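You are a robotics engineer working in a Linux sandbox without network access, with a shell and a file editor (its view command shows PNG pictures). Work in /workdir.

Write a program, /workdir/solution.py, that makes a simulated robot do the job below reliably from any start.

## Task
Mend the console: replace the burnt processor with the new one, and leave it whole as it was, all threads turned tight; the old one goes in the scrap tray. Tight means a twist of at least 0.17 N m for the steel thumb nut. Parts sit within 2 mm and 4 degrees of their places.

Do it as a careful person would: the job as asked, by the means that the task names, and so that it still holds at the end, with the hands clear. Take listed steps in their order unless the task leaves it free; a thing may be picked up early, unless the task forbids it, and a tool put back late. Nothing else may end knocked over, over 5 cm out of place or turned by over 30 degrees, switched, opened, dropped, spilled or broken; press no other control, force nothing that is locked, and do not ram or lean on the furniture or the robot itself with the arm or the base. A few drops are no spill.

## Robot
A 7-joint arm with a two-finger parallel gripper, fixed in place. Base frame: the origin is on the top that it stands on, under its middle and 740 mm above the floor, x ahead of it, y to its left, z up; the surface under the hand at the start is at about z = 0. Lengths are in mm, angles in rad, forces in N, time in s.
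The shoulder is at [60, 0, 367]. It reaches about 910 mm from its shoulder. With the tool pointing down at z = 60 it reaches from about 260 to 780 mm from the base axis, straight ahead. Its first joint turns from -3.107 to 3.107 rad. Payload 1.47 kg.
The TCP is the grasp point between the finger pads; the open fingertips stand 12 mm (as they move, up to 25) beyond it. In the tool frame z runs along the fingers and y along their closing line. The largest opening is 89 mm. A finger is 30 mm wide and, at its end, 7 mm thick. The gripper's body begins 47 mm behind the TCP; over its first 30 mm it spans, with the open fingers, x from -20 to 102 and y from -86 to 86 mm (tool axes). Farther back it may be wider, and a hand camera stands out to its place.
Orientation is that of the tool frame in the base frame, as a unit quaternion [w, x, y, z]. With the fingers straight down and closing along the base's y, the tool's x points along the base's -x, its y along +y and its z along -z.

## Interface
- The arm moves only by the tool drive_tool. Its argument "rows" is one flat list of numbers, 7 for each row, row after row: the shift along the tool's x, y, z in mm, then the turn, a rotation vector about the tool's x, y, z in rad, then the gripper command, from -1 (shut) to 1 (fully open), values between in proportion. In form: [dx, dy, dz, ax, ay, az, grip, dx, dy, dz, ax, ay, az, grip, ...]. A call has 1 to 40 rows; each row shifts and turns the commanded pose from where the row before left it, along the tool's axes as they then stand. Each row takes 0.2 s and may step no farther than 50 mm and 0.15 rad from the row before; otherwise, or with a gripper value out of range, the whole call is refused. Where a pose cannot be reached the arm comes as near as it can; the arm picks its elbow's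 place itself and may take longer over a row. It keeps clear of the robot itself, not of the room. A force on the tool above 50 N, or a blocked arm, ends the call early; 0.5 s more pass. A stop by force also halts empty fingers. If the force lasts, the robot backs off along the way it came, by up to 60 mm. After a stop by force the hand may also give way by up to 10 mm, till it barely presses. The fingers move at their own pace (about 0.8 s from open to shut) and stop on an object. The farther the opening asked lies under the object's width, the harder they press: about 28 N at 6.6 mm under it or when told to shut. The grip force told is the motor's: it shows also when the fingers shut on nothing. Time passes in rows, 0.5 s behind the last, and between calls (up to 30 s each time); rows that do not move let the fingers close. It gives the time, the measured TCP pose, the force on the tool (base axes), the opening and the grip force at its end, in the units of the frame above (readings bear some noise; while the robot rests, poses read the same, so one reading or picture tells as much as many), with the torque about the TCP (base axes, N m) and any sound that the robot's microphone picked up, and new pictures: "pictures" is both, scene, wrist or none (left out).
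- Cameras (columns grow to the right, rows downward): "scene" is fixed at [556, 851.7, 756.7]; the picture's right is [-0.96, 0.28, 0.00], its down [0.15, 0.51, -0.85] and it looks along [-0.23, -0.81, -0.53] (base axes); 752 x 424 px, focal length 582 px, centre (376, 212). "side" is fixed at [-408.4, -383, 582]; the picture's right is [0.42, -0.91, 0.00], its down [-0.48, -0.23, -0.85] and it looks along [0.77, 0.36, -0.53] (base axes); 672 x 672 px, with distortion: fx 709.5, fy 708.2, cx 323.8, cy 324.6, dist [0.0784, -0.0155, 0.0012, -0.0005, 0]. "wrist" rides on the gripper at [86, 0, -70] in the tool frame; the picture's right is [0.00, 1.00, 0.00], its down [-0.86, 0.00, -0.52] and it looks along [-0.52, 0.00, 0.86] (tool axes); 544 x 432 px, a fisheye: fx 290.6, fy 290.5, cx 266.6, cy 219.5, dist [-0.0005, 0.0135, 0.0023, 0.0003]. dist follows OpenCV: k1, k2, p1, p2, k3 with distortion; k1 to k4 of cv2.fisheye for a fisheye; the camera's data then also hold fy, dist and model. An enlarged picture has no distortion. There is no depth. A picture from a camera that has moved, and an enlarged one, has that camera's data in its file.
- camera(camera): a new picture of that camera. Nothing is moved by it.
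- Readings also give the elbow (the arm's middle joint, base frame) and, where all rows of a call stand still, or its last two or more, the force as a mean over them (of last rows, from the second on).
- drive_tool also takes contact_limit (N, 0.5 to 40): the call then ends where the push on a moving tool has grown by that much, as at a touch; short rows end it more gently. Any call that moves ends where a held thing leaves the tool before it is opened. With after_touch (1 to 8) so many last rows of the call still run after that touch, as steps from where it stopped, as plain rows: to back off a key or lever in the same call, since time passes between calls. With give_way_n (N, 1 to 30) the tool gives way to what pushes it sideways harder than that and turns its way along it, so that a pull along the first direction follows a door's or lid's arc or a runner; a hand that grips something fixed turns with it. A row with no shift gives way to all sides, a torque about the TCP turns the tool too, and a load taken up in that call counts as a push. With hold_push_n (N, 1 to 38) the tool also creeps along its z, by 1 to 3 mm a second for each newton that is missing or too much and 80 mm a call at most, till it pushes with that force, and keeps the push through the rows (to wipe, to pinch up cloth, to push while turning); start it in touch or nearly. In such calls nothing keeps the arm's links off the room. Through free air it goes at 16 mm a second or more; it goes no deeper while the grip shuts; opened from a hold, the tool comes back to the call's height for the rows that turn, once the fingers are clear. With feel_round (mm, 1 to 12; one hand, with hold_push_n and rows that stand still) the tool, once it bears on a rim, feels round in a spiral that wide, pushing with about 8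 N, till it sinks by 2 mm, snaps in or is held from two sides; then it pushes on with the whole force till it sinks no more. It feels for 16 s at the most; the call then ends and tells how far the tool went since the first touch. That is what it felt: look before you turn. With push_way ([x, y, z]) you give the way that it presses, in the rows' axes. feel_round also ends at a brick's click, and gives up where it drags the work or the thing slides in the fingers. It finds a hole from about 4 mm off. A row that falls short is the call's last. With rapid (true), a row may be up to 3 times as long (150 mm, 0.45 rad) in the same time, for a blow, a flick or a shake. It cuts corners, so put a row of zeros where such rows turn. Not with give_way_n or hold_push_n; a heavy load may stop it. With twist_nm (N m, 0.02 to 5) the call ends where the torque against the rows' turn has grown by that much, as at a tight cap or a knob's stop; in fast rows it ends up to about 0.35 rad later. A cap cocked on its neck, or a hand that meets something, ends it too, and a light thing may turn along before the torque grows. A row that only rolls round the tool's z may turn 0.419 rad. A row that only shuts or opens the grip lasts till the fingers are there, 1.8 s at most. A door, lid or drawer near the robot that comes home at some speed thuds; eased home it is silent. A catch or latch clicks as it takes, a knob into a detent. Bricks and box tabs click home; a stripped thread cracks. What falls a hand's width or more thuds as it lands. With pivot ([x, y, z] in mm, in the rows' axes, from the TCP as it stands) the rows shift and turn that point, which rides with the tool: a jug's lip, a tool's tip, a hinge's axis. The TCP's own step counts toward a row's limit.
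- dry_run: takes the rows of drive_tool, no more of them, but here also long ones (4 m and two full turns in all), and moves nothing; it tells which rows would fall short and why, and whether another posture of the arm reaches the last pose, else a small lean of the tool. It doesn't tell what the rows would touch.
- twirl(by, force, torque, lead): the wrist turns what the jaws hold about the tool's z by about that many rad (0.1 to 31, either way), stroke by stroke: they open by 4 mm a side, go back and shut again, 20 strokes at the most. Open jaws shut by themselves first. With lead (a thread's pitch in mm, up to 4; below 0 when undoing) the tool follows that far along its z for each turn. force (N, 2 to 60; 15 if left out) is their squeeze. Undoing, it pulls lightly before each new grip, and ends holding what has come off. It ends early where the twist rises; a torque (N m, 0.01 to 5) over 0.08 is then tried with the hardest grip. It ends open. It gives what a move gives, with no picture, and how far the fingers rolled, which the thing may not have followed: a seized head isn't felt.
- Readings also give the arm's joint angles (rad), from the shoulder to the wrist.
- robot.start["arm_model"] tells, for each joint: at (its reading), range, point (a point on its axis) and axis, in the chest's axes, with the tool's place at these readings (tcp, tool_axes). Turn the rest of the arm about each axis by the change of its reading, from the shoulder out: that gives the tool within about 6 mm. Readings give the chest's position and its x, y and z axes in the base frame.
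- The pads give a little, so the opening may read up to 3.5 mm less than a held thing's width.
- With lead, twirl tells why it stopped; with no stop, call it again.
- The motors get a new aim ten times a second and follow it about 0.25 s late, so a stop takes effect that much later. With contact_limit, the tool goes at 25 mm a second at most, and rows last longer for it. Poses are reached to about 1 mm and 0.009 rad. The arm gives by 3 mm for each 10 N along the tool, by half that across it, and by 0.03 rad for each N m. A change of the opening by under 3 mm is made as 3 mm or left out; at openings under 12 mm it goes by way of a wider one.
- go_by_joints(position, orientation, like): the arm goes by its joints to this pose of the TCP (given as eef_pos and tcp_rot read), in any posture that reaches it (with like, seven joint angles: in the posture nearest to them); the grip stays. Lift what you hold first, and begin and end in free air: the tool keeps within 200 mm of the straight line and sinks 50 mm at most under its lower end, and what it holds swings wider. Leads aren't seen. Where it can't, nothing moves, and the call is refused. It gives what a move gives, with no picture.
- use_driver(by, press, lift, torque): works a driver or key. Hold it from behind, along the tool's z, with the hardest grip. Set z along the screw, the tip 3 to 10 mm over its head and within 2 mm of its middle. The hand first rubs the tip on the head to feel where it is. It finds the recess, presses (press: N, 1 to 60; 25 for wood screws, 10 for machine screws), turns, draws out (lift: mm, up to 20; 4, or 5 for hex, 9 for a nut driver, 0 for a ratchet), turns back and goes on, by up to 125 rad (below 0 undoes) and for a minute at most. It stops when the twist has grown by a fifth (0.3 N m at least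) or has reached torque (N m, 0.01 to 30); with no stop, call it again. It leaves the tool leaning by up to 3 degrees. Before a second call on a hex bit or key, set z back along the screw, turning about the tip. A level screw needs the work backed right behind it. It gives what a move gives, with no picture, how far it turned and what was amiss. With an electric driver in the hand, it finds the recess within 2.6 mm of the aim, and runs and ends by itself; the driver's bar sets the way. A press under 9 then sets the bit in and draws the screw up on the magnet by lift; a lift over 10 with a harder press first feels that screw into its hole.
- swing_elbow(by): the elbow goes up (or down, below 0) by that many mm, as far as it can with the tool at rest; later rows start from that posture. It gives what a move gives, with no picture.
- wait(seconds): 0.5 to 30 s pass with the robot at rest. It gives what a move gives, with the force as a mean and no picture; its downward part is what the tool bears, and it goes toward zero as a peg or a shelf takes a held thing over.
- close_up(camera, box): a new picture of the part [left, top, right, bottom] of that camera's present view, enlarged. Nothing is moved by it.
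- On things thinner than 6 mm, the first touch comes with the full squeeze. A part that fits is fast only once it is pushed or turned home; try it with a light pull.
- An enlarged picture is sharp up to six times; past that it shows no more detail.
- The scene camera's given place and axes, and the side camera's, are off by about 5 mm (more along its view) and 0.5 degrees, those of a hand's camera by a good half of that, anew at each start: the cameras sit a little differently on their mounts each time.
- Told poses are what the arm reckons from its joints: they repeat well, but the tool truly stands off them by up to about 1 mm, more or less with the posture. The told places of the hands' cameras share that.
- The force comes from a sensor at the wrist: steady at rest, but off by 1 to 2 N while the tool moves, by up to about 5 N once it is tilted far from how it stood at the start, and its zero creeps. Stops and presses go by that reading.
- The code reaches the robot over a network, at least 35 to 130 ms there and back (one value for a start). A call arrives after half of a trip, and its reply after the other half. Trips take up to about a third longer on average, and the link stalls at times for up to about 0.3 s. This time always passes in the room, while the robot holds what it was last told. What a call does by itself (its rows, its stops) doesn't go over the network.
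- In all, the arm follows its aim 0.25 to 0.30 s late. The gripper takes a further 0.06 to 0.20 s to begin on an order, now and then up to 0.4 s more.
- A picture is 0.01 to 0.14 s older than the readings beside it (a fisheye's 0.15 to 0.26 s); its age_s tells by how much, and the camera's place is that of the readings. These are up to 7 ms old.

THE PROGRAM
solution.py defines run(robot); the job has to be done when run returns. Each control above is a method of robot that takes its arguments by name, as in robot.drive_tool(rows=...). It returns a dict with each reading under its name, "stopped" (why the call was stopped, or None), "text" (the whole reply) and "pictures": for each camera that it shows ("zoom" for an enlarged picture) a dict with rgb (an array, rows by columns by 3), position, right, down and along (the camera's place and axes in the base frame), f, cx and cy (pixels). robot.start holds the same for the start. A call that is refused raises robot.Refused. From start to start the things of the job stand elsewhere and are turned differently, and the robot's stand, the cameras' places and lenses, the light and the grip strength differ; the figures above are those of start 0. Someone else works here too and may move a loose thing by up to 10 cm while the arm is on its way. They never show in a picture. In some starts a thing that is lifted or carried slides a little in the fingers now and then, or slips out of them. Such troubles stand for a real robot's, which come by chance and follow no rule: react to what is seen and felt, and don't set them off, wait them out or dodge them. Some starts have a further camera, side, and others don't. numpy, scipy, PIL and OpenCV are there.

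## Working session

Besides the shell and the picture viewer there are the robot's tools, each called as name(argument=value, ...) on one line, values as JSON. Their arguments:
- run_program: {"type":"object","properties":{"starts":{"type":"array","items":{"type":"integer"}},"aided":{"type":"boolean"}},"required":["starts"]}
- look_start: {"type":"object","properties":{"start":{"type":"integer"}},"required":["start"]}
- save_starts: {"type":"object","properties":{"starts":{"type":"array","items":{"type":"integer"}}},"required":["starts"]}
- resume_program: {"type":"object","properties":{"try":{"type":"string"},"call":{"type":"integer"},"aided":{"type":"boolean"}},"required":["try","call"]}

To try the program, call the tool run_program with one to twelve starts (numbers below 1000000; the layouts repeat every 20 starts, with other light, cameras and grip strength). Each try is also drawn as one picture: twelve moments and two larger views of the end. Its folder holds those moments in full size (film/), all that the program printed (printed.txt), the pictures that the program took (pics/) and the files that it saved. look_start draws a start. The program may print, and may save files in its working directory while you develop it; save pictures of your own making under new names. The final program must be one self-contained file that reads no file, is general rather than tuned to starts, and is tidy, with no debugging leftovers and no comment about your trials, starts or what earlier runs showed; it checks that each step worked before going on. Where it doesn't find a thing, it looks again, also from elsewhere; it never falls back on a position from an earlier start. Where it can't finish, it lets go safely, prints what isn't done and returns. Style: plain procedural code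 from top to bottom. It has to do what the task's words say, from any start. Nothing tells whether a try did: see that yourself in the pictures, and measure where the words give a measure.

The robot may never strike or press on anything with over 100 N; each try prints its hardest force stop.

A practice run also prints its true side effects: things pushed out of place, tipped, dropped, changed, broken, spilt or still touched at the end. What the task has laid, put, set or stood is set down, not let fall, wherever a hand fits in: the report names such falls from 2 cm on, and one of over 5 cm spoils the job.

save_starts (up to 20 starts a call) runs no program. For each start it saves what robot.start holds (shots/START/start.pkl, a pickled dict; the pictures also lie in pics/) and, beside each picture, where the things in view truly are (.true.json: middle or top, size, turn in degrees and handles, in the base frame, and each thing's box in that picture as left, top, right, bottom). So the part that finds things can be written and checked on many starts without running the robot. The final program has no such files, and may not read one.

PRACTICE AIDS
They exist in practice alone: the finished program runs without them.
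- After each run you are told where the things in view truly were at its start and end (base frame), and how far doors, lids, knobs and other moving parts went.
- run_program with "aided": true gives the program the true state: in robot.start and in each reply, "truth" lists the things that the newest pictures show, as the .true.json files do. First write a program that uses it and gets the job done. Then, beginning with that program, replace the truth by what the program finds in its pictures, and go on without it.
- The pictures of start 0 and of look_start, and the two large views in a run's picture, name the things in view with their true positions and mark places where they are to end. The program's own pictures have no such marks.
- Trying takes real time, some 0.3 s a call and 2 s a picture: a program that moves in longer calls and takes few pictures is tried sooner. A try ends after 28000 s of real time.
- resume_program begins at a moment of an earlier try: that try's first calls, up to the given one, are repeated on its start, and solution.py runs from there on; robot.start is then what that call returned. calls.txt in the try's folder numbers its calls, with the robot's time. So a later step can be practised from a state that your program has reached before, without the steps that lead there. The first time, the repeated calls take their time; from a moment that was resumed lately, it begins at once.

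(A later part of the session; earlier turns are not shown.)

```bash
cd /workdir && cat src/g_handle.py src/h_job.py
```

```text
# ---------------------------------------------------------------- taking and putting

def offset_from_seat(name, T):
    """How far a part at T is off its seat: sideways, upward, and in angle."""
    shape = THINGS[name]
    off = np.linalg.inv(place_of("console") @ shape["seat"]) @ T
    turn = wrap(yaw_of(off), 2 * np.pi if shape["keyed"] else shape["period"]) if shape["period"] else 0.0
    return np.linalg.norm(off[:2, 3]), off[2, 3], max(abs(turn), tilt_of(off))


def sight_on_seat(robot, name):
    """Looks for a part on its seat, or a little over it; gives its pose or None."""
    shape = THINGS[name]
    seat = place_of("console") @ shape["seat"]
    view = look_at(robot, shape, seat)
    spread = (0.2, 0.2, 3, 0.005, 0.005, 0.005) if name in NUTS else (1, 1, 2, 0.02, 0.02, 0.02)
    T = best_fit(view, shape, [raised(seat, up) for up in (0, 3, 6)], spread, covers_for(name))
    return T if T is not None and offset_from_seat(name, T)[0] < 3 else None


def locate(robot, name):
    """Goes over a thing and measures where it is now, wherever it has got to."""
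    for _ in range(6):
        guess = place_of(name)
        heading = heading_of(grasps(name, guess)[0]) if "seat" in THINGS[name] else yaw_of(place_of("console"))
        travel(robot, viewpoint(guess[:3, 3], heading, TRAVEL_HEIGHT), TRAVEL_HEIGHT)
        if name in STATE["seated"]:
            if not track_console(robot):
                continue
            T = sight_on_seat(robot, name)
            if T is not None:
                return T
            STATE["seated"].remove(name)
            STATE["places"][name] = guess
        T = sight(robot, name, guess, 25, LYING if tilt_of(guess) < 0.03 else TILTED)
        if T is None:
            T = spot_in(robot, look_wide(robot), name, guess[:3, 3])
        found = search(robot, name) if T is None else T
        if THINGS[name]["period"] == np.pi:
            found = found @ pose([0, 0, 0], np.pi * round((yaw_of(guess) - yaw_of(found)) / np.pi))
        STATE["places"][name] = found
        if T is not None and distance(T, guess) < 20:
            return found
    raise Stuck(f"the {name} could not be located")


def crowded(tool, opening, name):
    """Whether the hand, coming down to this pose, would meet a known thing other than the named one."""
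    boxes = np.vstack([hand_boxes(opening), [[30, 104, -30, 30, -120, -47], [-40, 36, -86, 86, -120, -47]]])
    points = np.vstack([apply(T, shape["edges"][:, :3]) for shape, T in others(name)])
    local = apply(np.linalg.inv(tool), np.vstack([points - [0, 0, down] for down in (0, 15, 30)]))[:, None]
    return ((local > boxes[:, 0::2] - 1) & (local < boxes[:, 1::2] + 1)).all(2).any()


def seat_pose(name, in_hand):
    """The tool's pose when a part, held in this way, is on its seat."""
    shape, console = THINGS[name], place_of("console")
    seat = console @ shape["seat"]
    if name in NUTS:
        tool = hand_pose(seat[:3, 3], yaw_of(console))
        return pose(-tool[:3, :3] @ in_hand[:3, 3]) @ tool
    tool = seat @ np.linalg.inv(in_hand)
    if not shape["keyed"] and abs(roll_of(tool)) > 2.2:
        tool = seat @ pose([0, 0, 0], np.pi) @ np.linalg.inv(in_hand)
    return tool


def suits_seat(name, in_hand):
    """Whether a part held in this way can go onto its seat with the hand upright and the fingers clear of the studs."""
    tool = seat_pose(name, in_hand)
    return -in_hand[2, 2] > np.cos(0.15) and abs(wrap(heading_of(tool) - yaw_of(place_of("console")), np.pi)) < 0.3


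def grasps(name, T):
    """The tool poses in which the hand may take a part at T, the best first."""
    shape, options = THINGS[name], []
    tip = tip_length(shape["width"])
    if tilt_of(T) < 0.06:
        T = pose([*T[:2, 3], max(T[2, 3], 0)], yaw_of(T) if shape["period"] else yaw_of(place_of("console")))
    on_pedestal = shape["keyed"] and T[2, 3] > 8 and tilt_of(T) < 0.06
    for turn in np.arange(0, 2 * np.pi - 0.01, shape["period"] or np.pi / 6):
        slope = abs((T @ pose([0, 0, 0], turn))[2, 1])
        for lean in (0, 0.25, 0.4, 0.5, 0.6, 0.7, 0.85):
            over = shape["hold"] - 3.2 * on_pedestal + 12 * slope + 15 * np.sin(lean) - tip * (1 - np.cos(lean))
            tool = T @ hand_pose([0, 0, over], turn, lean)
            if in_reach(tool):
                break
        in_hand = np.linalg.inv(tool) @ T
        wrist = max(abs(roll_of(tool)), abs(roll_of(seat_pose(name, in_hand))) if suits_seat(name, in_hand) else 2.8)
        cost = wrist + 0.1 * abs(wrap(turn)) + 3 * lean + 10 * slope + 5 * (abs(roll_of(tool)) > 2.7)
        options.append((cost + 10 * crowded(tool, shape["width"] + GAP, name) + 20 * (not in_reach(tool)), tool))
    return [tool for _, tool in sorted(options, key=lambda option: option[0])]


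def reach_for(robot, name, short=0.0):
    """Brings the open fingers down round a part, to their full depth or short of it; gives the part's pose."""
    for blocked in range(4):
        STATE["opening"] = THINGS[name]["width"] + (GAP if blocked < 2 else GAP / 2)
        T = locate(robot, name)
        tool = raised(grasps(name, T)[0 if name in STATE["seated"] else blocked % 2], short)
        before = motion(25 * T[:3, 2]) @ tool
        travel(robot, raised(before, TRAVEL_HEIGHT - before[2, 3]), TRAVEL_HEIGHT)
        if drive(robot, [before], 5, contact_limit=5):
            line_up(robot, before)
            STATE["idle_load"] = STATE["load"]
            drive(robot, [motion(tool[:3, 3] - STATE["tool"][:3, 3]) @ STATE["aim"]], 4, contact_limit=4)
            if STATE["tool"][2, 3] < tool[2, 3] + 1.5 + blocked:
                return T
        rise(robot, TRAVEL_HEIGHT)
    raise Stuck(f"the fingers could not get round the {name}")


def holding():
    """Whether the part is still in the fingers; if it is not, it is noted as lying below them."""
    name = STATE["held"]
    if name is not None and abs(STATE["width"] - THINGS[name]["width"]) > 5:
        T = place_of(name)
        STATE["places"][name], STATE["held"] = pose([*T[:2, 3], 0], yaw_of(T)), None
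    return STATE["held"] is not None


def measure_held(robot, spread=(0.3, 0.3, 3)):
    """Measures how the part sits in the fingers, in which it may have slid down; tells whether it is there."""
    if not holding():
        return False
    name = STATE["held"]
    shape = THINGS[name]
    view, guess = look_at(robot, shape, place_of(name)), STATE["tool"] @ STATE["as_gripped"]
    tilt = 0.005 if name in NUTS else 0.03
    T, share = fit_pose(view, shape, guess, (*spread, tilt, tilt, 0.02), covers_for(name))
    if share < 0.8:
        slid = [pose([0, 0, -down]) @ STATE["tool"] @ motion([x, 0, 0]) @ STATE["as_gripped"]
                for x in (0, -4, 4) for down in (-3, 2, 6, 10, 14)]
        T = best_fit(view, shape, [T, *slid], (2, 2, 3, tilt, tilt, 0.02), covers_for(name))
    if T is not None:
        STATE["in_hand"] = np.linalg.inv(STATE["tool"]) @ T
    return holding()


def carry_height():
    """How high the TCP is carried. A processor is held only by its thin edge, so it stays low."""
    name = STATE["held"]
    if name is None or not THINGS[name]["keyed"]:
        return TRAVEL_HEIGHT
    return LOW_CARRY + STATE["tool"][2, 3] - place_of(name)[2, 3]


def lift(robot, name, T):
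    """Raises the gripped part, which was at T, unless something holds it down; tells whether it came along."""
    STATE["seated"].discard(name)
    STATE["places"][name], STATE["held"] = T, name
    STATE["in_hand"] = STATE["as_gripped"] = np.linalg.inv(STATE["tool"]) @ T
    measure_held(robot, (2, 2, 0.2))
    STATE["as_gripped"] = STATE["in_hand"]
    bottom, top = STATE["tool"][2, 3], carry_height()
    for height in (bottom + 10, top, top, top, top):
        if not holding():
            break
        lower(robot, STATE["tool"][2, 3] - height, 6, 5)
        if STATE["load"] - STATE["idle_load"] > 3.5:
            lower(robot, STATE["tool"][2, 3] - bottom, 8, 2)
            break
        if holding() and STATE["tool"][2, 3] > top - 2:
            return True
    let_go(robot, THINGS[name]["width"])
    STATE["places"][name] = T
    if offset_from_seat(name, T)[0] < 3:
        STATE["seated"].add(name)
    return False


def pick(robot, name):
    T = reach_for(robot, name)
    set_fingers(robot, 0)
    return lift(robot, name, T)


def let_go(robot, width):
    if STATE["held"] is not None:
        STATE["places"][STATE["held"]] = place_of(STATE["held"])
    STATE["held"] = None
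    set_fingers(robot, width + 10)
    lower(robot, STATE["tool"][2, 3] - TRAVEL_HEIGHT, 6, 5)


def low_way(tool):
    """Poses that take the held processor past the side of the studs to above a tool pose, or None."""
    console, name = place_of("console"), STATE["held"]
    studs = apply(console, [(STUD_X, 0, 0), (-STUD_X, 0, 0)])[:, :2]
    corners = apply(console, [(x, y, 0) for x in (-116, 0, 116) for y in (-60, 60)])[:, :2]
    routes = [np.array([STATE["aim"][:2, 3], *via, tool[:2, 3]]) for count in range(4) for via in permutations(corners, count)]
    for route in sorted(routes, key=lambda route: np.linalg.norm(np.diff(route, axis=0), axis=1).sum()):
        legs = [np.linspace(a, b, int(np.linalg.norm(b - a) / 18) + 3)[1:] for a, b in zip(route, route[1:])]
        points = np.vstack([route[0], *legs])
        radius = polar(points.T)[0]
        if np.linalg.norm(points[:, None] - studs, axis=2).min() < 52 or radius.min() < min(220, radius[0], radius[-1]):
            continue
        way = poses_along(points, tool, carry_height())
        if all(in_reach(T) and not crowded(T, THINGS[name]["width"] + 2, name) for T in way[1:]):
            return way
    return None


def carry_over(robot, tool):
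    """Carries the held part to above a tool pose; tells whether it got there with the part."""
    way = low_way(tool) if carry_height() < TRAVEL_HEIGHT else None
    if way is None:
        return travel(robot, raised(tool, TRAVEL_HEIGHT - tool[2, 3]), TRAVEL_HEIGHT) & holding()
    return drive(robot, way) & holding()


def set_down(robot, T):
    """Lowers the held part to T until it bears, and lets it go unless it bears on something higher; tells whether it did."""
    name = STATE["held"]
    if carry_over(robot, T @ np.linalg.inv(STATE["in_hand"])) and measure_held(robot):
        if drive(robot, [raised(T @ np.linalg.inv(STATE["in_hand"]), 12)], 5, contact_limit=4):
            if lower(robot, 18, 3, 2) > 9:
                measure_held(robot)
            if holding() and place_of(name)[2, 3] < T[2, 3] + 5:
                let_go(robot, THINGS[name]["width"])
                return True
    holding()
    rise(robot, carry_height())
    return False


def shrunk(cells, half):
    """The cells round which a rectangle of these half sizes fits among the given cells."""
    room = np.ones([2 * int(size / MAP_STEP) + 1 for size in half[::-1]], np.uint8)
    return cv2.erode(cells.astype(np.uint8), room, borderValue=0) > 0


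def bare_spots(name, margin):
    """The points of the bench's map, in its frame, with room for a part and the hand; the nearest first."""
    free = STATE["bench"].copy()
    for other, T in others(STATE["held"]):
        free &= ~cells_near(apply(T, other["edges"][:, :3]), 6)
    free = shrunk(free, np.add(THINGS[name]["half"], margin)) & shrunk(STATE["low"], (50 + margin, 85 + margin))
    spots = grid_points(np.eye(4), (MAP_HALF, MAP_HALF), MAP_STEP, 0)[::2, ::2][free[::2, ::2]]
    radius = polar(apply(STATE["map_frame"], spots).T)[0]
    spots = spots[(radius > 250 + 300 * lean_of(STATE["aim"])) & (radius < 670)]
    return spots[np.argsort(np.linalg.norm(apply(STATE["map_frame"], spots) - STATE["aim"][:3, 3], axis=1))]


def leaves_room(name, spot, large_spots):
    """Whether the large parts that are still to come off find places with this part at the spot."""
    waiting, half = len(STATE["seated"] & {"fan", "heat sink"}), np.array(THINGS["fan"]["half"])
    rest = large_spots[(np.abs(large_spots - spot)[:, :2] > half + THINGS[name]["half"] + 10).any(1), :2]
    return waiting == 0 or len(rest) > 0 and (waiting == 1 or (np.ptp(rest, axis=0) > 2 * half + 10).any())


def free_place(name):
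    """The nearest place on the bench for the held part, a roomy one if there is one; or None."""
    shape, frame = THINGS[name], STATE["map_frame"]
    for margin, thrifty in ((14, True), (7, True), (0, True), (0, False)):
        large_spots = bare_spots("fan", margin)
        for spot in bare_spots(name, margin):
            if thrifty and not leaves_room(name, spot, large_spots):
                continue
            turns = [frame @ pose(spot, turn) for turn in np.arange(0, 2 * np.pi - 0.01, shape["period"] or np.pi / 12)]
            tools = [T @ np.linalg.inv(STATE["in_hand"]) for T in turns]
            for T, tool in sorted(zip(turns, tools), key=lambda pair: abs(wrap(heading_of(pair[1]) - yaw_of(frame)))):
                if name == "new processor" and abs(roll_of(hand_pose(T[:3, 3], yaw_of(T)))) > 2.2:
                    continue
                if abs(roll_of(tool)) < 2.4 and not crowded(tool, shape["width"] + 2 * GAP, name):
                    return T
    return None


def park(robot, name):
    """Sets the held part down on a bare place of the bench, unless it slips out on the way."""
    for _ in range(8):
        T = free_place(name)
        if T is None:
            break
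        if set_down(robot, T) or not holding():
            return
        STATE["bench"] &= ~cells_near(T[None, :3, 3], 20)
    raise Stuck(f"there was no free place for the {name}")


def put_in_tray(robot, name):
    """Sets the held part down in the middle of the tray, unless it slips out on the way."""
    for attempt in range(4):
        tray = place_of("tray")
        turns = [pose([*tray[:2, 3], 4], yaw_of(tray) + k * np.pi / 2) for k in range(4)]
        tools = [T @ np.linalg.inv(STATE["in_hand"]) for T in turns]
        costs = [abs(roll_of(tool) + 0.5) + 10 * crowded(tool, 54, name) for tool in tools]
        if not holding() or set_down(robot, turns[np.argsort(costs)[attempt // 2]]) or not holding():
            return
        locate(robot, "tray")
    raise Stuck(f"the {name} could not be set down in the tray")


def sink_onto_seat(robot, name):
    """Lowers the held part from just over its studs or socket, feeling round where it catches; tells whether it is down."""
    for feel in (2, 4, 0):
        lower(robot, offset_from_seat(name, place_of(name))[1] + 3, 4, 2)
        if not holding():
            return False
        aside, over, _ = offset_from_seat(name, place_of(name))
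        if aside > 7 or over < (7 if name in NUTS else 1.5) or not feel:
            return aside < 4 and over < (7 if name in NUTS else 1.5)
        stand(robot, 4, hold_push_n=8, feel_round=feel)


def put_on_seat(robot, name):
    """Fits the held part onto its studs or into its socket, and lets it go there; tells whether it did."""
    shape = THINGS[name]
    for _ in range(5):
        if carry_over(robot, seat_pose(name, STATE["in_hand"])) and track_console(robot) and measure_held(robot):
            if not suits_seat(name, STATE["in_hand"]):
                break
            near = drive(robot, [raised(seat_pose(name, STATE["in_hand"]), shape["entry"] + 6)], 5, contact_limit=4)
            if near and track_console(robot) and measure_held(robot):
                line_up(robot, raised(seat_pose(name, STATE["in_hand"]), shape["entry"] + 3))
                if holding() and sink_onto_seat(robot, name):
                    if shape["keyed"]:
                        lower(robot, 6, 12, 1)
                    let_go(robot, shape["width"])
                    return True
        if not holding():
            let_go(robot, shape["width"])
            return False
        if STATE["tool"][2, 3] < carry_height() - 2:
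            lower(robot, STATE["tool"][2, 3] - carry_height(), 6, 5)
    park(robot, name)
    return False
# ---------------------------------------------------------------- the steps of the job

def turn_nut(robot, by):
    """Turns the nut between the open fingers by so many mm up its thread; tells whether it ran freely.

    The strokes keep to the middle of the wrist's range, where the hand stays over the stud.
    """
    count = int(abs(by) / PITCH * 2 * np.pi / STROKE) + 1
    angle = -by / count / PITCH * 2 * np.pi
    for _ in range(count):
        roll(robot, -angle / 2 - STATE["joints"][6])
        set_fingers(robot, 0)
        free = abs(STATE["width"] - NUT["width"]) < 4 and roll(robot, angle, twist_nm=0.1 if by < 0 else 0.6)
        set_fingers(robot, NUT["width"] + 9)
        if not free:
            return False
        drive(robot, [raised(STATE["aim"], by / count)])
    return True


def twist_tight(robot):
    """Turns the nut between the open fingers on until its twist is high enough; tells whether it got so far."""
    for _ in range(5):
        roll(robot, -STROKE / 2 - STATE["joints"][6])
        text = note(robot.twirl(by=STROKE, lead=PITCH, force=25, torque=TIGHTENING_TORQUE))["text"]
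        STATE["aim"], STATE["opening"] = STATE["tool"], STATE["width"]
        slipped_at = re.search(r"at about ([\d.]+) N m", text)
        if "rose to the torque" in text or slipped_at and float(slipped_at[1]) > LEAST_TORQUE:
            return True
    return False


def unscrew(robot, name):
    """Turns a nut up to the end of its thread, and a turn on if it seems to be there already."""
    over = offset_from_seat(name, reach_for(robot, name, 2))[1]
    return name not in STATE["seated"] or turn_nut(robot, max(THREAD - over, PITCH))


def on_bench(T):
    return abs(T[2, 3]) < 3 and tilt_of(T) < 0.1


def take_off(robot, name):
    """Takes a part off the console and leaves it on the bench."""
    for _ in range(6):
        if name in NUTS and name in STATE["seated"] and not unscrew(robot, name):
            continue
        if pick(robot, name):
            park(robot, name)
        if name not in STATE["seated"] and on_bench(locate(robot, name)):
            return
    raise Stuck(f"the {name} could not be taken off")


def in_tray(T):
    off = np.linalg.inv(levelled(place_of("tray"))) @ T
    return np.abs(off[:2, 3]).max() < 24 and T[2, 3] < 9


def scrap(robot, name):
    """Brings a part into the scrap tray, unless it lies there."""
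    for _ in range(6):
        locate(robot, "tray")
        if name not in STATE["seated"] and in_tray(locate(robot, name)):
            return
        if pick(robot, name):
            put_in_tray(robot, name)
    raise Stuck(f"the {name} did not get into the tray")


def sits_right(robot, name):
    """Looks whether a part is on its seat; a nut may still be high on its thread."""
    STATE["seated"].add(name)
    T = locate(robot, name)
    aside, over, turn = offset_from_seat(name, T)
    if aside < 1.8 and over < (8 if name in NUTS else 1.8) and turn < 0.06:
        STATE["seated"].add(name)
        return True
    STATE["seated"].discard(name)
    STATE["places"][name] = T
    return False


def put_on(robot, name):
    """Brings a part from where it lies onto its seat."""
    for _ in range(8):
        if pick(robot, name):
            if not suits_seat(name, STATE["in_hand"]):
                park(robot, name)
            elif put_on_seat(robot, name) and sits_right(robot, name):
                return
    raise Stuck(f"the {name} could not be fitted")


def run_down(robot, name):
    """Turns a nut down until it is just over the fan, and leaves the open fingers round it."""
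    for _ in range(6):
        over = offset_from_seat(name, reach_for(robot, name, 2))[1]
        if name not in STATE["seated"]:
            put_on(robot, name)
        elif over < 0.8 or not turn_nut(robot, 0.3 - over) and over < 1.5:
            return
    raise Stuck(f"the {name} did not run down its thread")


def tighten(robot, name):
    """Turns a nut down until it is tight on the fan."""
    for _ in range(4):
        run_down(robot, name)
        if twist_tight(robot):
            aside, over, _ = offset_from_seat(name, locate(robot, name))
            if aside < 2 and over < 1.5:
                return
    raise Stuck(f"the {name} did not get tight")


def get_ready(robot):
    """Finds the console and everything else that the job needs."""
    STATE["places"]["console"] = find_console(robot)
    STATE["seated"] = {"fan", "heat sink", "burnt processor", *NUTS}
    STATE["places"].update({name: place_of(name) for name in STATE["seated"]})
    calibrate(robot)
    survey(robot)


def withdraw(robot):
    """Sets down what is still held and takes the hand clear."""
    try:
        if holding():
            rise(robot, carry_height())
            park(robot, STATE["held"])
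    except Stuck:
        lower(robot, STATE["tool"][2, 3] - 20, 3)
        let_go(robot, STATE["width"])
    rise(robot, 250)


def run(robot):
    note(robot.start)
    lens = make_view(robot.start["pictures"]["wrist"], True)
    STATE.update(aim=STATE["tool"], opening=FULL_OPENING, lens=lens, mount=np.linalg.inv(STATE["tool"]) @ lens["told"],
                 mount_error=np.eye(4), places={}, seated=set(), held=None)
    steps = [(take_off, "first nut"), (take_off, "second nut"), (take_off, "fan"), (take_off, "heat sink"),
             (scrap, "burnt processor"), (put_on, "new processor"), (put_on, "heat sink"), (put_on, "fan"),
             (put_on, "first nut"), (run_down, "first nut"), (put_on, "second nut"), (tighten, "second nut"),
             (tighten, "first nut"), (tighten, "second nut"), (scrap, "burnt processor")]
    try:
        get_ready(robot)
        while steps:
            step, name = steps[0]
            step(robot, name)
            steps.pop(0)
        print("The console is mended, and the burnt processor is in the scrap tray.")
    except (Stuck, robot.Refused) as trouble:
        print(f"Stopped: {trouble}. Not done:", ", ".join(f"{step.__name__.replace('_', ' ')} {name}" for step, name in steps))
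    withdraw(robot)
```

```bash
cd /workdir && cat dbg.py ed.py dev.py; cat x_m.py x_short.py; ls runs | tail -30
```

```text
# ======== development logging (not part of the final program)
import time as _time, traceback as _tb
_LOG = open("log.txt", "w"); _D = dict(depth=0, t=0.0, n=0, truth={})
def _f(x):
    if isinstance(x, np.ndarray) and x.shape == (4, 4):
        if x[2, 2] < -0.3: return f"H({x[0,3]:.1f},{x[1,3]:.1f},{x[2,3]:.1f} h{np.degrees(heading_of(x)):.1f} l{np.degrees(lean_of(x)):.1f})"
        return f"P({x[0,3]:.1f},{x[1,3]:.1f},{x[2,3]:.1f} y{np.degrees(yaw_of(x)):.1f} t{np.degrees(tilt_of(x)):.1f})"
    if isinstance(x, np.ndarray): return str(np.round(x, 1).tolist()) if x.size < 8 else "arr"
    if isinstance(x, (float, np.floating)): return f"{x:.2f}"
    if isinstance(x, dict): return ""
    if isinstance(x, (list, tuple)): return "[" + " ".join(_f(y) for y in x[:6]) + "]" if len(x) < 7 else f"[{len(x)}]"
    if isinstance(x, (str, int, bool, np.bool_)) or x is None: return str(x)[:40]
    return ""
def _log(s): _LOG.write(f"{_D['n']:4d} {_D['t']:6.1f} " + "." * _D["depth"] + s + "\n"); _LOG.flush()
def _wrap(name, head=False, extra=None):
    fn = globals()[name]
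    def w(*a, **k):
        sig = " ".join(s for s in map(_f, a[:3]) if s)
        if head: _log(f"> {name} {sig}")
        _D["depth"] += 1
        try: r = fn(*a, **k)
        finally: _D["depth"] -= 1
        _log(f"< {name} {sig} = {_f(r)} {extra(r, *a) if extra else ''}")
        return r
    w.__name__ = name
    globals()[name] = w
_TN = {"fan": "cooling fan", "first nut": "steel thumb nut", "second nut": "steel thumb nut", "console": "open console", "tray": "scrap tray"}
def _tr(name): return " ".join(f"T{t.get('centre', t.get('top'))}y{t['yaw']}t{t.get('tilt')}" for t in _D["truth"].get(_TN.get(name, name), []))
for _n in ("find_console", "survey", "take_off", "scrap", "put_on", "tighten", "run_down", "pick", "unscrew", "turn_nut", "park", "put_in_tray", "put_on_seat", "search", "withdraw"): _wrap(_n, True)
_wrap("calibrate", True, lambda r, *a: f"{np.round(STATE['mount_error'][:3,3],2)} {np.round(Rotation.from_matrix(STATE['mount_error'][:3,:3]).as_rotvec()*1000,1)} {_f(place_of('console'))} {_tr('fan')}")
for _n in ("locate", "sight_on_seat"): _wrap(_n, False, lambda r, robot, name: f"q{_D.get('q')} " + _tr(name))
_wrap("sight", False, lambda r, robot, name, *a: f"q{_D.get('q')}")
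for _n in ("spot_in", "free_place", "sits_right", "lift", "set_down", "low_way"): _wrap(_n)
_wrap("reach_for", False, lambda r, *a: f"{_f(STATE['tool'])} j3 {STATE['joints'][2]:.1f}")
_wrap("find_fallen", False, lambda r, v, name, *a: f"q{_D.get('q')} " + _tr(name))
_wrap("measure_held", False, lambda r, *a: f"{np.round(STATE['in_hand'][:3,3],2)} {np.round(Rotation.from_matrix(STATE['in_hand'][:3,:3]@np.diag([1,-1,-1])).as_rotvec()*1000)} w{STATE['width']} q{_D.get('q')}")
_wrap("line_up", False, lambda r, robot, T: f"err {np.round(STATE['tool'][:3,3]-T[:3,3],2)} {np.round(Rotation.from_matrix(STATE['tool'][:3,:3]@T[:3,:3].T).as_rotvec()*1000)}")
_wrap("lower", False, lambda r, *a: f"{_f(STATE['tool'])} F{_D['F']} " + (_f(offset_from_seat(STATE['held'], place_of(STATE['held']))) if STATE['held'] else ""))
_sv = survey
def survey(robot):
    import pickle
    _sv(robot); pickle.dump({k: v for k, v in STATE.items() if k != "lens"}, open("state.pkl", "wb"))
_ag, _lw = agreement, look_at
def agreement(*a):
    q = _ag(*a); _D["q"] = (_D.get("q") or [])[-5:] + [round(float(q), 2)]; return q
def look_at(*a, **k): _D["q"] = []; return _lw(*a, **k)
class _Robot:
    def __init__(s, r): s.r = r; s.start = r.start; s.Refused = r.Refused
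    def __getattr__(s, name):
        def call(**k):
            _D["n"] += 1
            try: r = getattr(s.r, name)(**k)
            except s.Refused as e: _log(f"REFUSED {name} {e}"); raise
            _D["t"] = r.get("time", _D["t"]); _D["F"] = r.get("ft_force", _D.get("F"))
            if r.get("truth"):
                for t in r["truth"]: _D["truth"][t["name"]] = [u for u in r["truth"] if u["name"] == t["name"]]
            skip = ("time", "eef_pos", "tcp_rot", "ft_", "mean force", "grip_w", "grasp_f", "joint", "elbow", "chest", "stops so far", "taken", "picture")
            ex = [l.replace("the force on the tool changed by as much as was asked; the commanded pose now lies on the row's line as far as the tool got", "touch")[:230] for l in r["text"].split("\n") if l and not l.startswith(skip)]
            if name in ("twirl", "go_by_joints", "swing_elbow", "dry_run") or (name == "drive_tool" and (ex or "hold_push_n" in k)):
                _log(f"! {name} {({a: b for a, b in k.items() if a in ('by', 'feel_round', 'hold_push_n', 'contact_limit')})} {r.get('eef_pos')} w{r.get('grip_width')} F{r.get('ft_force')} j{np.round(r.get('joint angles', [0]*7), 1)[[2,6]]} " + " | ".join(ex))
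            return r
        return call
_run = run
def run(robot):
    try: _run(_Robot(robot))
    except Exception: _log(_tb.format_exc()); print(_tb.format_exc()[-600:])
    import pickle; pickle.dump({k: v for k, v in STATE.items() if k != "lens"}, open("end.pkl", "wb"))
    if "bench" in STATE: cv2.imwrite("bench.png", STATE["bench"].astype(np.uint8)[::-1] * 255)
    print("t", _D["t"], "calls", _D["n"])
def sub(f,a,b):
    f='/workdir/src/'+f if '/' not in f and not f.startswith('dbg') else f
    s=open(f).read(); assert s.count(a)==1,(f,a,s.count(a)); open(f,'w').write(s.replace(a,b))
def func(f,name,new):
    """replace top-level function `name` in src/f by text `new` ('' deletes)"""
    import re
    f='/workdir/src/'+f; s=open(f).read()
    m=re.search(r'^def '+name+r'\(.*?(?=^(?:def |# |[A-Z_]+ = )|\Z)',s,re.S|re.M); assert m,name
    tail='' if m.end()==len(s) else '\n\n'
    open(f,'w').write(s[:m.start()]+(new.strip('\n')+'\n'+tail if new else '')+s[m.end():])
import glob,json,time,pickle,sys
for _f in sorted(glob.glob('/workdir/src/[a-h]_*.py')): exec(compile(open(_f).read(),_f,'exec'))
STATE['mount_error']=np.eye(4)
def load(path,w=88.7):
    p=json.load(open(path[:-4]+'.json'))
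    for k in('position','right','down','along'): p[k]=np.array(p[k],float)
    p['rgb']=cv2.imread(path)[:,:,::-1].copy()
    hand=p.get('model')=='fisheye' or (p['rgb'].shape[1]==544)
    v=make_view(p,hand); v['path']=path
    v['hand']=[]
    if hand:
        v['tool']=v['told']@np.linalg.inv(MOUNT); v['hand']=[(hand_boxes(w),v['tool'])]
    return v
_s=np.sin(np.radians(31.2)); _c=np.cos(np.radians(31.2))
MOUNT=np.array([[0,-_c,-_s,86.2],[1,0,0,0],[0,-_s,_c,-69.8],[0,0,0,1.]])
def truth(s):
    th={}
    for f in sorted(glob.glob(f'/workdir/shots/{s%20}/pics/*.true.json')):
        for t in json.load(open(f))['things']:
            if 'centre' in t or 'top' in t: th.setdefault(t['name'],t)
    return th
def true_console(s):
    f=truth(s)['cooling fan']; return pose([*f['centre'][:2],0],np.radians(f['yaw']+180))
def u8(x): return np.clip(x,0,255).astype(np.uint8)
def show(ims,cols=3,out='/tmp/m.png'):
    h=max(i.shape[0] for i in ims); w=max(i.shape[1] for i in ims); rows=(len(ims)+cols-1)//cols
    W=np.zeros((h*rows,w*min(cols,len(ims)),3),np.uint8)
    for k,i in enumerate(ims):
        i=u8(i)
        if i.ndim==2: i=np.dstack([i]*3)
        W[(k//cols)*h:(k//cols)*h+i.shape[0],(k%cols)*w:(k%cols)*w+i.shape[1]]=i
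    cv2.imwrite(out,W[:,:,::-1])
def gridview(v,T,half,step,z,tick=10):
    im=top_view(v,T,half,step,z)[0][::-1].copy()
    for x in range(-int(half[0]//tick)*tick,int(half[0])+1,tick):
        for y in range(-int(half[1]//tick)*tick,int(half[1]//tick)*tick+1,tick):
            c=(int(round((x+half[0])/step)),im.shape[0]-1-int(round((y+half[1])/step)))
            cv2.drawMarker(im,c,(255,0,0) if x and y else (255,255,0),cv2.MARKER_CROSS,5)
    return im
def pic(run,n,w=88.7): return load(glob.glob(f'/workdir/runs/{run}*/pics/{n:03d}_[zw]*.png')[0],w)

def draw(v,items,k=1.5,reach=0.8,crop=None):
    im=cv2.resize(u8(v['rgb']),None,fx=k,fy=k,interpolation=cv2.INTER_CUBIC)
    for it in items:
        sh,T=it[:2]; cov=it[2] if len(it)>2 else ()
        m=match_edges(v,sh,T,reach,cov); at=project(v,apply(T,sh['edges'][m['index'],:3]))
        g=np.full(len(at),9.); g[m['found']]=np.abs(edge_gaps(m,sh,T))
        for p,e,s in zip(at,g,m['per_mm']):
            cv2.circle(im,tuple(int(x) for x in ((p+.5)*k-.5)*16),16,(0,255,255) if e<max(.9,.5*s) else (255,0,255),-1,cv2.LINE_AA,4)
    return im if crop is None else im[int(crop[1]*k):int(crop[3]*k),int(crop[0]*k):int(crop[2]*k)]
def handmask(v,k=1):
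    h,w=v['rgb'].shape[:2]; u,vv=np.meshgrid(np.arange(0,w,2),np.arange(0,h,2))
    T=camera_pose(v); P=apply(T,np.stack([(u-v['cx'])/v['f'],(vv-v['cy'])/v['f'],np.ones(u.shape)],-1).reshape(-1,3)*400)
    m=cv2.resize(behind(v,P,v['hand']).reshape(u.shape).astype(np.uint8),(w,h)); im=cv2.convertScaleAbs(v['rgb'],alpha=1.6,beta=20)
    im[cv2.morphologyEx(m,cv2.MORPH_GRADIENT,np.ones((2,2)))>0]=(255,0,0); return im
import re
def picfiles(run):
    d=glob.glob(f'/workdir/runs/{run}')[0]
    calls=[int(l.split()[0]) for l in open(d+'/calls.txt') if l.split()[-1] in('close_up','camera')]
    files=[f for f in sorted(glob.glob(d+'/pics/*.png'),key=lambda f:int(f.split('/')[-1].split('_')[0])) if '/000_' not in f]
    return dict(zip(calls,files))
def picc(run,call,w=88.7):
    m=picfiles(run); return load(m[max(c for c in m if c<=call)],w)
def use_cal(run):
    l=[l for l in open(f'/workdir/runs/{run}/log.txt') if '< calibrate' in l][0]
    a,b=[np.array(x.split(),float) for x in re.findall(r'\[([^\]]*)\]',l)[:2]]
    STATE['mount_error']=motion(a,b/1000); return P(l)
def P(l):
    x,y,z,yw=map(float,re.search(r'P\(([-\d.]+),([-\d.]+),([-\d.]+) y([-\d.]+)',l).groups()); return pose([x,y,z],np.radians(yw))
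STATE['cast']=np.ones(3)
_picc=picc
def picc(run,call,w=88.7):
    m=picfiles(run); wide=[f for c,f in m.items() if c<=call and 'wrist' in f]
    load(wide[-1] if wide else f'/workdir/runs/{run}/pics/000_wrist.png'); return _picc(run,call,w)
def look_at(robot, shape, T, margin=12.0):
    v = _lw(robot, shape, T, margin); _D["q"] = []
    r = robot.camera(camera="wrist"); w = make_view(r["pictures"]["wrist"], True)
    M = np.linalg.inv(STATE["tool"]) @ w["told"]; Z = np.linalg.inv(STATE["tool"]) @ v["told"]
    _log(f"M {_f(STATE['tool'])} wide {np.round(M[:3,3],2)} rot {np.round(Rotation.from_matrix(STATE['mount'][:3,:3].T@M[:3,:3]).as_rotvec()*1000,1)} zoom {np.round(Z[:3,3],2)} eef {r.get('eef_pos')} keys {len(r)}")
    return v
def survey(robot):
    c = place_of("console")
    for h in (0, 1.5, 3.0, -1.5, 0):
        travel(robot, hand_pose([*c[:2, 3], 140], polar(c[:3,3])[1] + h * 0.9), 140); look_at(robot, THINGS["console"], c)
    raise Stuck("short")
def take_off(robot, name):
    import pickle
    pickle.dump({k: v for k, v in STATE.items() if k != "lens"}, open("state.pkl", "wb"))
    raise Stuck("short")
011_start28
011_start30
011_start31
011_start32
011_start33
011_start34
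011_start35
011_start36
011_start37
011_start38
011_start39
012_start21
013_start10
013_start16
013_start17
013_start19
013_start3
013_start8
014_start20
014_start23
014_start26
014_start28
014_start29
014_start31
014_start33
014_start37
014_start38
014_start39
015_start30
015_start38
```

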